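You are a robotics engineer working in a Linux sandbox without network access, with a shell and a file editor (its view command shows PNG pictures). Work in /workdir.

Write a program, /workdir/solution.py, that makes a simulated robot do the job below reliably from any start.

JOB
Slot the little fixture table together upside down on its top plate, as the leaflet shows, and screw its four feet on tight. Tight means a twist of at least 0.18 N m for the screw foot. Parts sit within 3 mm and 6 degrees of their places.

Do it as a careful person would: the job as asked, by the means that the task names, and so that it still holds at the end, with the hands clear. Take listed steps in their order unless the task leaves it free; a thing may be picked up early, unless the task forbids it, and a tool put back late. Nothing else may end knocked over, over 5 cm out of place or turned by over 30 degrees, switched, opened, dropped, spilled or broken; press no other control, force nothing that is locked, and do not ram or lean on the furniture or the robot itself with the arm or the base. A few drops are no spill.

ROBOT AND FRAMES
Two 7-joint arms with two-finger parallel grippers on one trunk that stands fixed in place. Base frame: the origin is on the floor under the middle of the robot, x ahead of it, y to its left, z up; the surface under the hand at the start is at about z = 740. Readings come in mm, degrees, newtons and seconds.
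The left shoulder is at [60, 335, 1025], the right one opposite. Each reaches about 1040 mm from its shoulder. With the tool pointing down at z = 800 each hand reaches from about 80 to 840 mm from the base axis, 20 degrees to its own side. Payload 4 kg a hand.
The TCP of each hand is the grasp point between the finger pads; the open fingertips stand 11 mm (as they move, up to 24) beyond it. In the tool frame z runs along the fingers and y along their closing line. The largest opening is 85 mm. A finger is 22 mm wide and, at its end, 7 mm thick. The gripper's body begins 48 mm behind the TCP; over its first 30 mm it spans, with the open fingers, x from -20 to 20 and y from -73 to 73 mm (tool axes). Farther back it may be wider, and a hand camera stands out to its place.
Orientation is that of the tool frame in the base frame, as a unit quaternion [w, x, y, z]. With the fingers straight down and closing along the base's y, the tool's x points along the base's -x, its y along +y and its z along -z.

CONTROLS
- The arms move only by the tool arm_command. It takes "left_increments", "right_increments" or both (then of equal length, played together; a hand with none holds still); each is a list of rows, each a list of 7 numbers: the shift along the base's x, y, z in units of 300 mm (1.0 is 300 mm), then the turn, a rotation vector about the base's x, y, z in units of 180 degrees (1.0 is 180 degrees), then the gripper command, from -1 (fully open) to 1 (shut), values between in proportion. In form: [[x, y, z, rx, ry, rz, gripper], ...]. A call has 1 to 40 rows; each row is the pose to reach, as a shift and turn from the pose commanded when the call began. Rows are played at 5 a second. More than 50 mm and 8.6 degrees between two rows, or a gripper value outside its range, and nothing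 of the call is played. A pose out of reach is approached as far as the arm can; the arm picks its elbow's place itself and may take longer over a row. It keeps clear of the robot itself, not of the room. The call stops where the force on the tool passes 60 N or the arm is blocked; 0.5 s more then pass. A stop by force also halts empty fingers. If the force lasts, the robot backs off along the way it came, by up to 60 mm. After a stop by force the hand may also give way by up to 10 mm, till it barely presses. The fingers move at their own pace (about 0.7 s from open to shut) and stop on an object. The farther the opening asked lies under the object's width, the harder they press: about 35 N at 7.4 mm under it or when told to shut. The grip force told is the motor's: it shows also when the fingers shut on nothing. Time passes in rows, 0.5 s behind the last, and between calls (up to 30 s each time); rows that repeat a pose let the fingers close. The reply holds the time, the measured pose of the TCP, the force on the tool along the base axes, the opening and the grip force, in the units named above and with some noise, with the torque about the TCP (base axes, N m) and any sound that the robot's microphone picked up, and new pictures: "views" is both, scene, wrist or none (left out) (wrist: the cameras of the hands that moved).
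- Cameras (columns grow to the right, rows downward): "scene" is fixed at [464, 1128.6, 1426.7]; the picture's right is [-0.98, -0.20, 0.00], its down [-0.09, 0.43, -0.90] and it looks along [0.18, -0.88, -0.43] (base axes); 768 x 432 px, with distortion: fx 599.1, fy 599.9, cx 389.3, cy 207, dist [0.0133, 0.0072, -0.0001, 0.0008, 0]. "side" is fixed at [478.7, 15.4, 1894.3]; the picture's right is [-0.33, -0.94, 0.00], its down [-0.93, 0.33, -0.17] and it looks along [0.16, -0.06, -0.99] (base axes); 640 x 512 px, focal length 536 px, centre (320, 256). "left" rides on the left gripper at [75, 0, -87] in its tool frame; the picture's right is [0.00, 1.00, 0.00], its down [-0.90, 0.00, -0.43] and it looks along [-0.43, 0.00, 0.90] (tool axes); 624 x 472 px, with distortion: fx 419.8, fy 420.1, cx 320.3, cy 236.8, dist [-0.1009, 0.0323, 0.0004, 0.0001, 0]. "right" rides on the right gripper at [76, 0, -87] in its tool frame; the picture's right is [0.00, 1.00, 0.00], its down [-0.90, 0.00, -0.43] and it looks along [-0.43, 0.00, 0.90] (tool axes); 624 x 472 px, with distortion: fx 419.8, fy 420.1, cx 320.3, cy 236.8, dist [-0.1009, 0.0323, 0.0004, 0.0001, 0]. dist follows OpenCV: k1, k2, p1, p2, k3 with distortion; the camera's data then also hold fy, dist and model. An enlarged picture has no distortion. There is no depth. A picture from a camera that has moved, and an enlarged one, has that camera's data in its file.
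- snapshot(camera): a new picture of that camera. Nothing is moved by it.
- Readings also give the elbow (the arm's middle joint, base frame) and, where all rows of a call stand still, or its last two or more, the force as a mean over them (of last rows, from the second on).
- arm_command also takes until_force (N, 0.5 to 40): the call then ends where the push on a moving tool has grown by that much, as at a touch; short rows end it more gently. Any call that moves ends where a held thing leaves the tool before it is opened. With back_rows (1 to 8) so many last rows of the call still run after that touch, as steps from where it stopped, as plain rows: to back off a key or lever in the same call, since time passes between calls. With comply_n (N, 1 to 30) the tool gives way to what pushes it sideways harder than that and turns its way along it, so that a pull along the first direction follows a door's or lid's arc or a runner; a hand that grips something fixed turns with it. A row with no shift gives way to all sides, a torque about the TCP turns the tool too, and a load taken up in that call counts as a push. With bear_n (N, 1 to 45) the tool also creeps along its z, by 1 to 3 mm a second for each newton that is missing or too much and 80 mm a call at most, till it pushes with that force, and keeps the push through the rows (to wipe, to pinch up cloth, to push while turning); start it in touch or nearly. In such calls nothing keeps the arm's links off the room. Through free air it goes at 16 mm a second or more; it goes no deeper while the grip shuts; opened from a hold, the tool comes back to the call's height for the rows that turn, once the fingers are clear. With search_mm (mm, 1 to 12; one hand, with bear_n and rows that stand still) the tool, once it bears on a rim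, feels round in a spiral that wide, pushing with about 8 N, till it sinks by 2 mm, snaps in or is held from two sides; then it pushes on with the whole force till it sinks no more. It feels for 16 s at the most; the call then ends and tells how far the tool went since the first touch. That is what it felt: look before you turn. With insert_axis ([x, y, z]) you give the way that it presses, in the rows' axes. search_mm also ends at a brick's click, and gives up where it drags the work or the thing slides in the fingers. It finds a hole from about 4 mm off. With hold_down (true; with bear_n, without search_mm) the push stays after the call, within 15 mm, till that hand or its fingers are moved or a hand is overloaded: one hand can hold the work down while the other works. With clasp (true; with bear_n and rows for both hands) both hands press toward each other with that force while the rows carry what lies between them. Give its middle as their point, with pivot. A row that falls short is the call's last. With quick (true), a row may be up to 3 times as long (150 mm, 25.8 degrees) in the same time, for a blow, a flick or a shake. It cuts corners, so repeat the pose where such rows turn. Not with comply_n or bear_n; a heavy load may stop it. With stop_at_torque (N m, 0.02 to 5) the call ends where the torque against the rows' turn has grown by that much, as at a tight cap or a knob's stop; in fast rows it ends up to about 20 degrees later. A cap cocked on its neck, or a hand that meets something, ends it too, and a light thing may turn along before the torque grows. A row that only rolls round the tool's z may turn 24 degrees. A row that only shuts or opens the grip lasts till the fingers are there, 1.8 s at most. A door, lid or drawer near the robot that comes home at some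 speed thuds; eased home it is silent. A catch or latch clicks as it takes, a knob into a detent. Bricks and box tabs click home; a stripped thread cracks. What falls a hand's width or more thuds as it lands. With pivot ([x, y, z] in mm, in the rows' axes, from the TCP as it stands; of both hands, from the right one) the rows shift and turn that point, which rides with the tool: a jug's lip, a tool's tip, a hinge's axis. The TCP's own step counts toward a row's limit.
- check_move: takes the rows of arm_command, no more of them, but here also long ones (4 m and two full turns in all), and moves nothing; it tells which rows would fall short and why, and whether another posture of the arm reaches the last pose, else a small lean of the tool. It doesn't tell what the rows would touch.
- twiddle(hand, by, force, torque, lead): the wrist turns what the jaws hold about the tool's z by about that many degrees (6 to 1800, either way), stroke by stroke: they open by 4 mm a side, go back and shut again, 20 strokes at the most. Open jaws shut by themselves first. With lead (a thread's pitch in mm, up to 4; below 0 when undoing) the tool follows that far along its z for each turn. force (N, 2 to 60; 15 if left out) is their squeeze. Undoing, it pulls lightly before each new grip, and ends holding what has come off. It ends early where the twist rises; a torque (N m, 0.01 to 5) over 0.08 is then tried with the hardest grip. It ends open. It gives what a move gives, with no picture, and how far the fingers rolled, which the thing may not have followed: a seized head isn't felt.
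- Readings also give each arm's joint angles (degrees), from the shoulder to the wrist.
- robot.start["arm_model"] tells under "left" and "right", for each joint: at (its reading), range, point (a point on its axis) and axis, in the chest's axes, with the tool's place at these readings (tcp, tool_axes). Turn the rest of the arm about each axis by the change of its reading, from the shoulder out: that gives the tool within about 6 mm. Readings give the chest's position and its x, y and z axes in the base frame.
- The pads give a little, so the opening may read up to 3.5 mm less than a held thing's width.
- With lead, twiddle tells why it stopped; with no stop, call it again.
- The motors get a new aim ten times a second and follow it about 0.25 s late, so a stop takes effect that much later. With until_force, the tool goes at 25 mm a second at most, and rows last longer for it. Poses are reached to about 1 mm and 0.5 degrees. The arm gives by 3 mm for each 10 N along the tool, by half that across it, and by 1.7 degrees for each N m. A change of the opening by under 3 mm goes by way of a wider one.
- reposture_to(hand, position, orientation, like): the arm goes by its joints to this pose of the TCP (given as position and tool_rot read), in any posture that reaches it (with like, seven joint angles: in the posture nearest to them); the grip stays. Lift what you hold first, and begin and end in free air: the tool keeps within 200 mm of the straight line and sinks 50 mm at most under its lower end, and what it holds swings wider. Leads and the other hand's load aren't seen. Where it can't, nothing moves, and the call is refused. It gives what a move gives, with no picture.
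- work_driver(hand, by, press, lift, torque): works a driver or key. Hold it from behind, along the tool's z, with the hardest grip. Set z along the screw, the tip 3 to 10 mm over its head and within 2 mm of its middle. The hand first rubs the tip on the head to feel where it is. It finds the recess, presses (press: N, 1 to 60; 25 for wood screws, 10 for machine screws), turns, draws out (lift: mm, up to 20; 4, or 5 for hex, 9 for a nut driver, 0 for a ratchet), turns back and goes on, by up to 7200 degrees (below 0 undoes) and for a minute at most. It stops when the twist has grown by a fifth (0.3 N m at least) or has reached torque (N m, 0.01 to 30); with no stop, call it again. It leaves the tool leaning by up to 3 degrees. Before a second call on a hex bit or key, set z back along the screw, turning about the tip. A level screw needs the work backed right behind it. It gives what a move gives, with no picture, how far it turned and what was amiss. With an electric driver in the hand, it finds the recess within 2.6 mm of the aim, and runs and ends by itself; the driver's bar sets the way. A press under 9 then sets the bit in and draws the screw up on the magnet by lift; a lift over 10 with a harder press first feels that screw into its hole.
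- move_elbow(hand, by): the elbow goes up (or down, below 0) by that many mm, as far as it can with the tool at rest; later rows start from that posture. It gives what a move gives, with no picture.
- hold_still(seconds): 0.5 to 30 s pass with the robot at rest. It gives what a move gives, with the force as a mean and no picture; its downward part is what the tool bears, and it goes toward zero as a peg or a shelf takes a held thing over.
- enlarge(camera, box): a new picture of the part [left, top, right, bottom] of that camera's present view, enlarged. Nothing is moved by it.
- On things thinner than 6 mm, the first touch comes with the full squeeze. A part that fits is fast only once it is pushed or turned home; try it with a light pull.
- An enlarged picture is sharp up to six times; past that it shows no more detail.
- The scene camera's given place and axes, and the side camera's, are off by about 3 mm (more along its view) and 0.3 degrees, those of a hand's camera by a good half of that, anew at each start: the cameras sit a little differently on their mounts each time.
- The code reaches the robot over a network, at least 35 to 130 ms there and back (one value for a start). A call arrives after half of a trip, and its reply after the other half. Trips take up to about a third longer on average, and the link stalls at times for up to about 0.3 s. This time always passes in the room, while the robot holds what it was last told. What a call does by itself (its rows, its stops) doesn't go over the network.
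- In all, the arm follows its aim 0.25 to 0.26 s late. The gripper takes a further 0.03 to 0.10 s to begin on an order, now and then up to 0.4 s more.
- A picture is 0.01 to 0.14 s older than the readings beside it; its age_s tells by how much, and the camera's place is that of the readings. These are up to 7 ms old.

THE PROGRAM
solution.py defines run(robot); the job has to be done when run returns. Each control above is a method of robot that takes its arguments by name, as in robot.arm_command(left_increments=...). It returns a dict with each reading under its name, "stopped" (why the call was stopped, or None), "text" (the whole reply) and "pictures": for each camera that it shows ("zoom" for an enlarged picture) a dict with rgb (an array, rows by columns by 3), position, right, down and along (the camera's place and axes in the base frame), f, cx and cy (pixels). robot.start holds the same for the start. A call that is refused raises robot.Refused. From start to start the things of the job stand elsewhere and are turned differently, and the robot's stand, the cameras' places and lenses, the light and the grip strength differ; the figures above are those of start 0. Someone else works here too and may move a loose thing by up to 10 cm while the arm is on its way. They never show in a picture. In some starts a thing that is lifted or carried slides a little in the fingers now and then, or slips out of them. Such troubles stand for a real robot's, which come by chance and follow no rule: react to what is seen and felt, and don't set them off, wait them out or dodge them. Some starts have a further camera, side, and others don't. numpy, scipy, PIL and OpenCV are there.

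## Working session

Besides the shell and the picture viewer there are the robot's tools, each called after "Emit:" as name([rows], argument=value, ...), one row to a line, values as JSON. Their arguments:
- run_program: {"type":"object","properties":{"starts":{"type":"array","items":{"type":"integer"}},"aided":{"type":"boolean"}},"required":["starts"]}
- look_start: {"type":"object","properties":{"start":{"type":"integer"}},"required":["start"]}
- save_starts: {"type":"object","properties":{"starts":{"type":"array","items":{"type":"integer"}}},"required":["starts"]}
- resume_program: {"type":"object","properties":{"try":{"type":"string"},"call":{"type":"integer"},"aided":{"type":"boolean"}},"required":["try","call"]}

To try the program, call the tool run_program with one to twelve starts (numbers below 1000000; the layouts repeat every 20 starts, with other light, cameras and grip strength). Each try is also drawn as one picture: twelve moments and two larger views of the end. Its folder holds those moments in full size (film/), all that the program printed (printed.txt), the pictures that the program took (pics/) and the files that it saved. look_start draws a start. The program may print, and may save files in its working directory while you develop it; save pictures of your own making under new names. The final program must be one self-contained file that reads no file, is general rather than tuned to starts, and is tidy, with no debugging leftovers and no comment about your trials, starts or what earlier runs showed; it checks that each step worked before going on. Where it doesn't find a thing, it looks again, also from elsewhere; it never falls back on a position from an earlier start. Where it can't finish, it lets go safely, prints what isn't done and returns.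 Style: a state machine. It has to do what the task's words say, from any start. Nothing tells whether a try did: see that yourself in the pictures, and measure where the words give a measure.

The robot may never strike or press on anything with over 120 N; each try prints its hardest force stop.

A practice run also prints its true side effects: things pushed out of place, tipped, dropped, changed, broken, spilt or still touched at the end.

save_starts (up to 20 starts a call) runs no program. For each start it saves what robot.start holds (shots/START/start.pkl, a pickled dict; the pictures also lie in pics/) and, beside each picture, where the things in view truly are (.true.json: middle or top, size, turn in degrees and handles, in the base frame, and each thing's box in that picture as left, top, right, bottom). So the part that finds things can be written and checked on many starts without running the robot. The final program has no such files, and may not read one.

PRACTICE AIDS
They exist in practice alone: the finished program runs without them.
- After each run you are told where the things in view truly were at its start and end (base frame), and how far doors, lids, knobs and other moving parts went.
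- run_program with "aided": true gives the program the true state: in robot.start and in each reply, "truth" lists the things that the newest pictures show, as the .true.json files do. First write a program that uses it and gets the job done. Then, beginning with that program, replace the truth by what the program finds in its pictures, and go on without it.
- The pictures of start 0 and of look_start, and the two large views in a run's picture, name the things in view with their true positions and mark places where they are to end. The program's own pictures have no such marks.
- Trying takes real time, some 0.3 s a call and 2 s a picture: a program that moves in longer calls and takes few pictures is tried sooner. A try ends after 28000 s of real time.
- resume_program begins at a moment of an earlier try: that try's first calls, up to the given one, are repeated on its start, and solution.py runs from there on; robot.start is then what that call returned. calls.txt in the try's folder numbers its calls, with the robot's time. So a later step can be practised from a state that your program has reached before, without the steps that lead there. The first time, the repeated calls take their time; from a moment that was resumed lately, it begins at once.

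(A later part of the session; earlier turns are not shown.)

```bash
def wound_back(arm, poses):
    """That one of the tool's poses which leaves the wrist a full stroke."""
    return np.argmin(abs(arm.posture(poses)[2] + STROKE / 2))


class Job:
    """The state machine.  Each state is a method that does its step, checks it and gives the next state."""

    def __init__(self, robot):
        self.rig = Rig(robot)
        self.arms = self.rig.arms
        self.bench = Bench()
        self.mover = Mover(self.arms, self.bench)
        self.home = None
        self.trouble_spot = None
        self.setbacks = self.errands = self.pulls = 0
        self.planner = self.transfer = self.seat = self.slack_foot = None

    def run(self):
        state = self.survey
        while state:
            try:
                state = state()
            except Setback as setback:
                print(f"Setback: {setback}.")
                self.setbacks += 1
                state = None if state == self.finish else self.recover
        self.report()

    def report(self):
        for shape in HANDLING:
            if self.bench.open_seats(shape):
                print(f"Not done: {len(self.bench.open_seats(shape))} x {shape.name} not fitted.")
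        if self.slack_foot is not None:
            print("Not done: a screw foot is not tight.")

    @property
    def carrier(self):
        return next((arm for arm in self.arms if arm.held), None)

    @property
    def pull(self):
        pull = pull_needed(self.arms, self.bench.plate)
        return pull if pull > 10 and self.pulls < MOST_ATTEMPTS and not self.bench.filled else 0

    def corridor(self):
        """The room that the table takes up, on its way nearer and while it is built."""
        return Thing(Shape("corridor", [], [block(100 + self.pull / 2, 150, -6, 110, -self.pull / 2)]),
                     self.bench.plate)

    # ------------------------------------------------------------ looking

    def survey(self):
        """Look over the bench and find everything on it."""
        bench = self.bench
        pictures = self.mover.sweep(np.array([np.sin(self.setbacks), np.sin(2.5 * self.setbacks), 0]) * 40)
        for arm in self.arms:
            arm.wood = wood_colour([picture for picture in pictures if picture.arm is arm])
        if not bench.follow_table(pictures, guesses=[find_board(PLATE, pictures, [])]):
            raise Setback("the top plate is not to be seen")
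        if self.home is None:
            bench.fixtures = list(filter(None, [find_leaflet(pictures, bench.things())]))
            pictures += self.align_cameras(pictures)
            self.home = bench.plate
        if self.trouble_spot is not None:
            pictures += self.mover.look(self.mover.nearer_arm(self.trouble_spot), self.trouble_spot)
        if all(SEATS[number].shape is LONG_RIB for number in bench.filled):
            bench.filled = frozenset(number for number in bench.filled if bench.is_seated(number, pictures))
        bench.take_stock(pictures)
        self.count_fallen_into_place()
        return self.choose

    def align_cameras(self, earlier=()):
        """Calibrate both hands' cameras on the plate; gives the pictures taken for it."""
        bench = self.bench
        pictures = [picture for arm in self.arms for picture in self.mover.look(arm, bench.plate[:3, 3])]
        bench.plate = calibrate(self.arms, bench.plate, [*earlier, *pictures], bench.loose)
        return pictures

    def count_fallen_into_place(self):
        bench = self.bench
        for part in list(bench.loose):
            for number in bench.open_seats(part.shape) if part.shape is not FOOT else []:
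                goals = turns_of(part.shape, bench.plate @ SEATS[number].pose)
                misses = length(carry(goals, part.shape.spine) - carry(part.pose, part.shape.spine))
                if misses.max(axis=1).min() < 3:
                    bench.loose.remove(part)
                    bench.filled |= {number}

    def side_pictures(self, worker, part):
        """Pictures of a part at the worker's hand from both cameras."""
        return [worker.other.picture(carry(part.pose, part.shape.corners(40))), worker.picture()]

    def measure_hold(self, arm, pictures):
        """Find how the part sits in the fingers, where it may have slid."""
        shape, others, tool = arm.held.shape, self.bench.things(), arm.pose
        freedom = in_axes(tool, [5, 0.3, 5, 0.1, 0.1 if shape is FOOT else 5, 0.3])
        swing = min(12.0, 600 / length(shape.high))
        best = fit(shape, arm.load.pose, pictures, others, freedom)
        for span in (7, 18, 45):
            steps = grid_of_steps(in_axes(tool, [span, 0, min(span, 12), 0, swing * span / 18, 0])[::2], (21, 11, 9))
            slid = slide_onto(shape, arm.load.pose, pictures, others, steps)
            best = max(best, fit(shape, slid, pictures, others, freedom), key=lambda each: each[1])
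            if span > 10 and best[1] > SURE + 0.15:
                break
        if best[1] < SURE:
            raise Setback(f"the {shape.name} does not show in the {arm.name} hand as it should")
        arm.held.pose = inverse(tool) @ best[0]

    # ------------------------------------------------------------ deciding

    def choose(self):
        """Decide what comes next: clearing the way, bringing the plate near, or the next seat."""
        bench = self.bench
        self.errands += 1
        if self.errands > MOST_ERRANDS:
            return self.finish
        if self.slack_foot is not None:
            return self.tighten
        if not bench.open_seats():
            return self.push_back
        self.seat = bench.open_seats()[0]
        shape = SEATS[self.seat].shape
        parts = self.parts_in_the_way()
        if not parts and self.pull:
            return self.draw_near
        parts = parts or [part for part in bench.loose if part.shape is shape]
        if not parts:
            raise Setback(f"no {shape.name} is to be seen")
        neighbours = [other for other in bench.loose if other.shape in (LEG, FOOT)
                      and any(0 < length(other.middle - part.middle) < 150 for part in parts)]
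        if self.plan(parts, None if self.pull else shape) or self.plan(neighbours, None):
            return self.fetch
        self.trouble_spot = parts[0].middle
        raise Setback(f"no hand can take the {parts[0].shape.name}")

    def parts_in_the_way(self):
        """Loose parts where the table is to be, where the hands pull it, or leaning on other parts."""
        bench, corridor = self.bench, self.corridor()
        hooks = [hook(arm, bench.plate) for arm in self.arms]
        flat_parts = [part for part in bench.loose if part.shape not in (LEG, FOOT)]
        return [part for part in bench.loose
                if clearance(part.shape.skin(), part.pose, [corridor], 50.0)[0] < (40 if part.shape is LEG else 10)
                or self.pull and clearance(hand_skin(30), hooks, [part]).min() < 10
                or part not in flat_parts and clearance(part.shape.skin(4.0), part.pose, flat_parts)[0] < 4]

    def plan(self, parts, due):
        """Settle on the cheapest transfer of one of the parts; those not of the due shape go aside."""
        plate, planners = self.bench.plate @ shift(-self.pull), []
        for part in parts:
            seats = [self.seat] if part.shape is due else self.bench.open_seats(part.shape)
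            planners.append(Planner(self.arms, self.bench, part, [plate @ SEATS[number].pose for number in seats],
                                    self.keep_out(), part.shape is not due))
        plans = [(planner.direct(planner.picking), planner) for planner in planners]
        if not any(transfer for transfer, _ in plans):
            planners.sort(key=lambda each: each.picking.min() + length(each.part.middle - each.goals[0][:3, 3]) / 200)
            plans = [(planner.transfer(planner.picking), planner) for planner in planners[:1]]
        self.transfer, self.planner = min((plan for plan in plans if plan[0]), key=lambda plan: plan[0].cost,
                                          default=(None, None))
        return self.transfer is not None

    def keep_out(self):
        hooks = [Thing(hand_shape(30), hook(arm, self.bench.plate)) for arm in self.arms if self.pull]
        return [self.corridor(), *hooks]

    def deliver(self):
        """Decide where the part in the hand goes."""
        self.transfer = self.planner.transfer(self.planner.hold_of(self.carrier))
        if self.transfer is None:
            raise Setback(f"there is no place for the {self.carrier.held.shape.name}")
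        if self.transfer.rest is not None:
            return self.set_down
        if self.transfer.meeting is not None:
            return self.hand_over
        return self.start_thread if self.carrier.held.shape is FOOT else self.slot_in

    # ------------------------------------------------------------ moving the plate

    def draw_near(self):
        """Pull the plate into reach by its far edge, with both hands."""
        bench, pull = self.bench, self.pull
        self.pulls += 1
        for arm in self.arms:
            self.mover.travel(arm, raised(hook(arm, bench.plate), HOVER), 30)
            if not arm.move(raised(arm.aim, -HOVER - 8), pace=3, until_force=3):
                raise Setback("a hand does not feel the bench behind the plate")
        way = -bench.plate[:3, 0]
        moves = [shift(*(reach * way + height * Z)) for reach, height in ((0, -5), (pull + 13, -5), (pull - 3, 2))]
        self.rig.play({arm: arm.route([move @ arm.aim for move in moves], 4.1) for arm in self.arms})
        for arm in self.arms:
            arm.lift(70)
        guesses = [bench.plate @ shift(-went) for went in np.arange(pull + 6, 0, -15)]
        middle = guesses[0][:3, 3]
        if not bench.follow_table(self.mover.look(self.mover.nearer_arm(middle), middle, ROUND[2:3]), (), guesses):
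            raise Setback("the plate is not where it was pulled to")
        if not self.pull:
            self.align_cameras()
        return self.choose

    def push_back(self):
        """Push the finished table back to where its plate lay."""
        bench = self.bench
        if self.home[0, 3] - bench.plate[0, 3] < 3:
            return self.finish
        touch = (shift(LONG_RIB_X[-1] - 2, 0, 14) @ turn(Z, 180) @ turn(Y, 6) @ DOWN
                 @ shift(-HALF_PAD, 0, -finger_reach(WIDEST)))
        arm = self.mover.nearer_arm(bench.plate[:3, 3])
        ready = bench.plate @ shift(-10) @ touch
        self.mover.park(arm.other)
        self.mover.travel(arm, raised(ready, 60), WIDEST)
        if arm.move(ready, pace=5, until_force=8):
            raise Setback("the hand met something on its way down to push the table")
        goal = self.home @ touch
        stopped = arm.move(bench.plate @ touch, goal, pace=5, until_force=40)
        for _ in range(MOST_ATTEMPTS):
            lag = step_between(arm.pose, goal) * [1, 1, 0, 0, 0, 1]
            if stopped or length(lag) < 1:
                break
            stopped = arm.move(nudged(arm.aim, 0.8 * lag), pace=3, until_force=30)
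        bench.plate = nudged(self.home, step_between(goal, arm.pose) * [1, 1, 0, 0, 0, 1])
        self.home = bench.plate
        arm.move(bench.plate @ shift(-10) @ touch, pace=8)
        arm.lift(120)
        return self.finish

    # ------------------------------------------------------------ moving the parts

    def fetch(self):
        """Go to the chosen part, see that it is still there, and pick it up."""
        part, arm, grasp = self.planner.part, self.transfer.arm, self.transfer.grasp
        self.trouble_spot, expected = part.middle, part.pose
        self.mover.travel(arm, arm.within_reach(part.pose @ grasp.pose @ BACKED_OFF), grasp.opening)
        if not self.bench.follow_part(part, [arm.picture()]):
            raise Setback(f"the {part.shape.name} is no longer where it was seen")
        if length(step_between(expected, part.pose)) > 4:
            return self.choose
        self.take(arm, part, grasp, grasp.thin)
        self.bench.loose.remove(part)
        arm.lift(45)
        return self.deliver

    @staticmethod
    def take(arm, part, grasp, feel):
        """Shut the hand on the part; with feel, as low as the ground beside it allows."""
        tool = part.pose @ grasp.pose
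        arm.trim(0.5)
        stopped = arm.move(tool @ shift(z=-40), tool @ shift(z=6 * grasp.thin), pace=5, until_force=4 if feel else 9)
        if stopped and carry(inverse(tool), arm.pose[:3, 3])[2] < -4:
            raise Setback(f"the {arm.name} hand met something on its way to the {part.shape.name}")
        if stopped:
            arm.move(arm.aim @ shift(z=finger_reach(grasp.opening) - finger_reach(grasp.width)))
        arm.grip(0)
        arm.grasp = grasp
        if not -max(2.0, grasp.width / 8) < arm.width - grasp.width < (3 if grasp.square else 10):
            arm.let_go()
            raise Setback(f"the {arm.name} hand has not got hold of the {part.shape.name}")
        arm.held = Thing(part.shape, inverse(grasp.pose))
        arm.held.pose[::2, 3] = (inverse(arm.pose) @ part.pose)[::2, 3]

    def hand_over(self):
        """Pass the part to the other hand."""
        giver, taker, grasp = self.carrier, self.carrier.other, self.transfer.second
        self.mover.travel(giver, self.transfer.meeting @ giver.grasp.pose)
        self.mover.travel(taker, self.transfer.meeting @ grasp.pose @ BACKED_OFF, grasp.opening + 10)
        self.measure_hold(giver, [taker.picture(), giver.picture()])
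        self.take(taker, giver.load, grasp, False)
        giver.let_go()
        self.mover.park(giver)
        return self.deliver

    def set_down(self):
        """Leave the part at its rest on the bench."""
        arm = self.carrier
        part, tool = Thing(arm.held.shape, self.transfer.rest), self.transfer.rest @ inverse(arm.held.pose)
        self.mover.travel(arm, arm.within_reach(raised(tool, HOVER + 5)))
        arm.move(arm.within_reach(raised(tool, -HOVER)), pace=4, until_force=5)
        self.bench.loose.append(part)
        self.trouble_spot = part.middle
        arm.let_go()
        if not self.bench.follow_part(part, [arm.picture()], 16.0):
            raise Setback(f"the {part.shape.name} did not stay as it was set down")
        return self.choose

    # ------------------------------------------------------------ fitting the parts

    def line_up(self, arm, place, keep_out=()):
        """Hold the part just over where it enters its place on the plate, going by both cameras."""
        bench, entry = self.bench, HANDLING[arm.held.shape].entry
        self.mover.travel(arm, arm.within_reach(raised(bench.plate @ place, entry + HOVER) @ inverse(arm.held.pose)))
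        self.mover.watch(arm, arm.load, [Thing(shape, arm.pose) for shape in keep_out])
        for _ in range(MOST_ATTEMPTS):
            pictures = self.side_pictures(arm, arm.load)
            if not bench.follow_table(pictures, [arm.load]):
                raise Setback("the table is no longer where it was")
            self.measure_hold(arm, pictures)
            over = raised(bench.plate @ place, entry + 6)
            if length(step_between(arm.load.pose, over)[:5]) < 2:
                break
            arm.move(over @ inverse(arm.held.pose), pace=6)
            arm.trim(0.5)
        return bench.plate @ place @ inverse(arm.held.pose)

    def slot_in(self):
        """Lower the part into its seat, feeling for the way in where it catches, and let go."""
        arm, bench = self.carrier, self.bench
        shape = arm.held.shape
        entry = HANDLING[shape].entry
        place = min(turns_of(shape, SEATS[self.seat].pose), key=lambda way: (
            arm.strain(bench.plate @ way @ arm.grasp.pose)
            + 100 * (not has_room(arm.grasp, bench.plate @ way, bench.things()))))
        for _ in range(MOST_ATTEMPTS):
            tool = self.line_up(arm, place)
            arm.move(raised(tool, entry + 3), raised(tool, -6), pace=2.5, until_force=8)
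            if self.is_home(arm, place):
                return self.release
            arm.play([arm.aim] * 2, bear_n=11, search_mm=3, insert_axis=[0, 0, -1])
            if self.is_home(arm, place):
                return self.release
            arm.aim = arm.pose
            arm.lift(entry + HOVER - rise(arm.load, bench.plate @ place))
            arm.trim()
        raise Setback(f"the {shape.name} does not go into its seat")

    def is_home(self, arm, place):
        """Whether the hand's height and the pictures agree that the held part is down in its seat."""
        if rise(arm.load, self.bench.plate @ place) > 4.5:
            return False
        pictures = self.side_pictures(arm, arm.load)
        return self.bench.follow_table(pictures, [arm.load]) and self.bench.is_seated(self.seat, pictures)

    def release(self):
        """Let go of the seated part and see that it stays."""
        arm = self.carrier
        part = arm.load
        self.trouble_spot = part.middle
        self.bench.filled |= {self.seat}
        arm.let_go()
        if not self.bench.is_seated(self.seat, self.side_pictures(arm, part)):
            self.bench.filled -= {self.seat}
            self.bench.loose.append(part)
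            raise Setback(f"the {part.shape.name} did not stay in its seat")
        return self.choose

    def start_thread(self):
        """Set the foot on its stud and give it the first stroke."""
        arm, bench = self.carrier, self.bench
        entry = HANDLING[FOOT].entry
        for attempt in range(MOST_ATTEMPTS):
            places = np.array([SEATS[self.seat].pose @ turn(Z, yaw) for yaw in range(0, 360, 10)])
            place = places[wound_back(arm, bench.plate @ places @ inverse(arm.held.pose))]
            tool = self.line_up(arm, place, [TURNING_HAND])
            goal = bench.plate @ place
            arm.move(raised(tool, entry + 3), raised(tool, entry - 8), pace=2.5, until_force=5)
            if attempt:
                arm.play([arm.aim] * 2, bear_n=5, search_mm=3)
                arm.aim = arm.pose
            arm.play(stroke(raised(arm.aim, -3), goal[:3, 3], STROKE), stop_at_torque=0.15)
            self.measure_hold(arm, self.side_pictures(arm, arm.load))
            off = step_between(goal, arm.load.pose)
            if length(off[:2]) < 3 and off[2] < entry - 2:
                bench.filled |= {self.seat}
                self.slack_foot = self.seat
                arm.let_go()
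                return self.tighten
            arm.lift(HOVER)
            arm.trim()
        raise Setback("the screw foot does not take on its stud")

    def tighten(self):
        """Screw the foot down, stroke by stroke, till it is tight."""
        foot = Thing(FOOT, self.bench.plate @ SEATS[self.slack_foot].pose)
        self.trouble_spot = foot.middle
        tools = np.array([foot.pose @ shift(z=finger_reach(34) - 4) @ turn(Z, yaw) @ DOWN for yaw in range(0, 360, 10)])
        arm = min(self.arms, key=lambda each: each.strain(tools).min() + length(each.aim[:3, 3] - foot.middle) / 30)
        start = tools[wound_back(arm, tools)]
        self.mover.travel(arm, arm.within_reach(start @ BACKED_OFF), 46)
        start = start @ turn(Z, -STROKE / 2 - arm.roll)
        if arm.move(raised(start, 25), start, pace=6, until_force=9):
            raise Setback("the hand met something on its way to the screw foot")
        self.mover.watch(arm, foot, [Thing(TURNING_HAND, start)])
        for _ in range(MOST_STROKES):
            arm.grip(0)
            if arm.width < 28:
                break
            if arm.play(stroke(start, foot.middle, STROKE), stop_at_torque=0.12) and self.pull_tight(arm):
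                break
            arm.opening = 46
            turned = heading(inverse(start @ turn(Z, STROKE / 2)) @ arm.aim) + STROKE / 2
            arm.play([arm.aim] + stroke(start, foot.middle, turned)[::-1])
        tight = arm.reading("torque")[2] > TIGHT
        arm.grip(52)
        arm.lift(50)
        if not (tight and self.bench.is_seated(self.slack_foot, self.side_pictures(arm, foot))):
            raise Setback("the screw foot has not come down tight")
        self.slack_foot = None
        return self.choose

    @staticmethod
    def pull_tight(arm):
        """Turn on by small steps; tells whether the twist has reached and kept its measure."""
        firm = 0
        for _ in range(18):
            arm.play([arm.aim @ turn(Z, 0.6 if firm else 3.0)] * 3)
            firm = firm + 1 if arm.reading("torque")[2] > TIGHT else 0
            if firm == 2:
                return True
        return False

    # ------------------------------------------------------------ setbacks and the end

    def recover(self):
        """Free the hands after a setback, then look again."""
        if self.setbacks > MOST_SETBACKS:
            return self.finish
        for arm in self.arms:
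            arm.trim()
            if arm.opening == 0 and not arm.held:
                self.trouble_spot = np.r_[arm.pose[:2, 3], BENCH_HEIGHT + 20]
                arm.grip(min(arm.width + 18, WIDEST))
            if not arm.held and clearance(arm.skin(), arm.pose, self.mover.obstacles(arm))[0] < 10:
                arm.move(arm.within_reach(arm.aim @ BACKED_OFF), pace=12)
        if self.carrier:
            self.put_away()
        return self.survey

    def put_away(self):
        """Set the held part down anywhere that is free."""
        arm = self.carrier
        if clearance(arm.skin(), arm.pose, self.bench.things())[0] < 10:
            arm.lift(45)
        self.transfer = self.planner.by_the_bench(self.planner.hold_of(arm), 10 * REGRASP_COST)
        if self.transfer is None:
            raise Setback(f"there is no place for the {arm.held.shape.name}")
        self.set_down()

    def finish(self):
        """Leave the hands empty and clear of the work."""
        if self.carrier:
            self.put_away()
        for arm in self.arms:
            self.mover.park(arm)


def run(robot):
    Job(robot).run()
E
```

```text
(no output)
```

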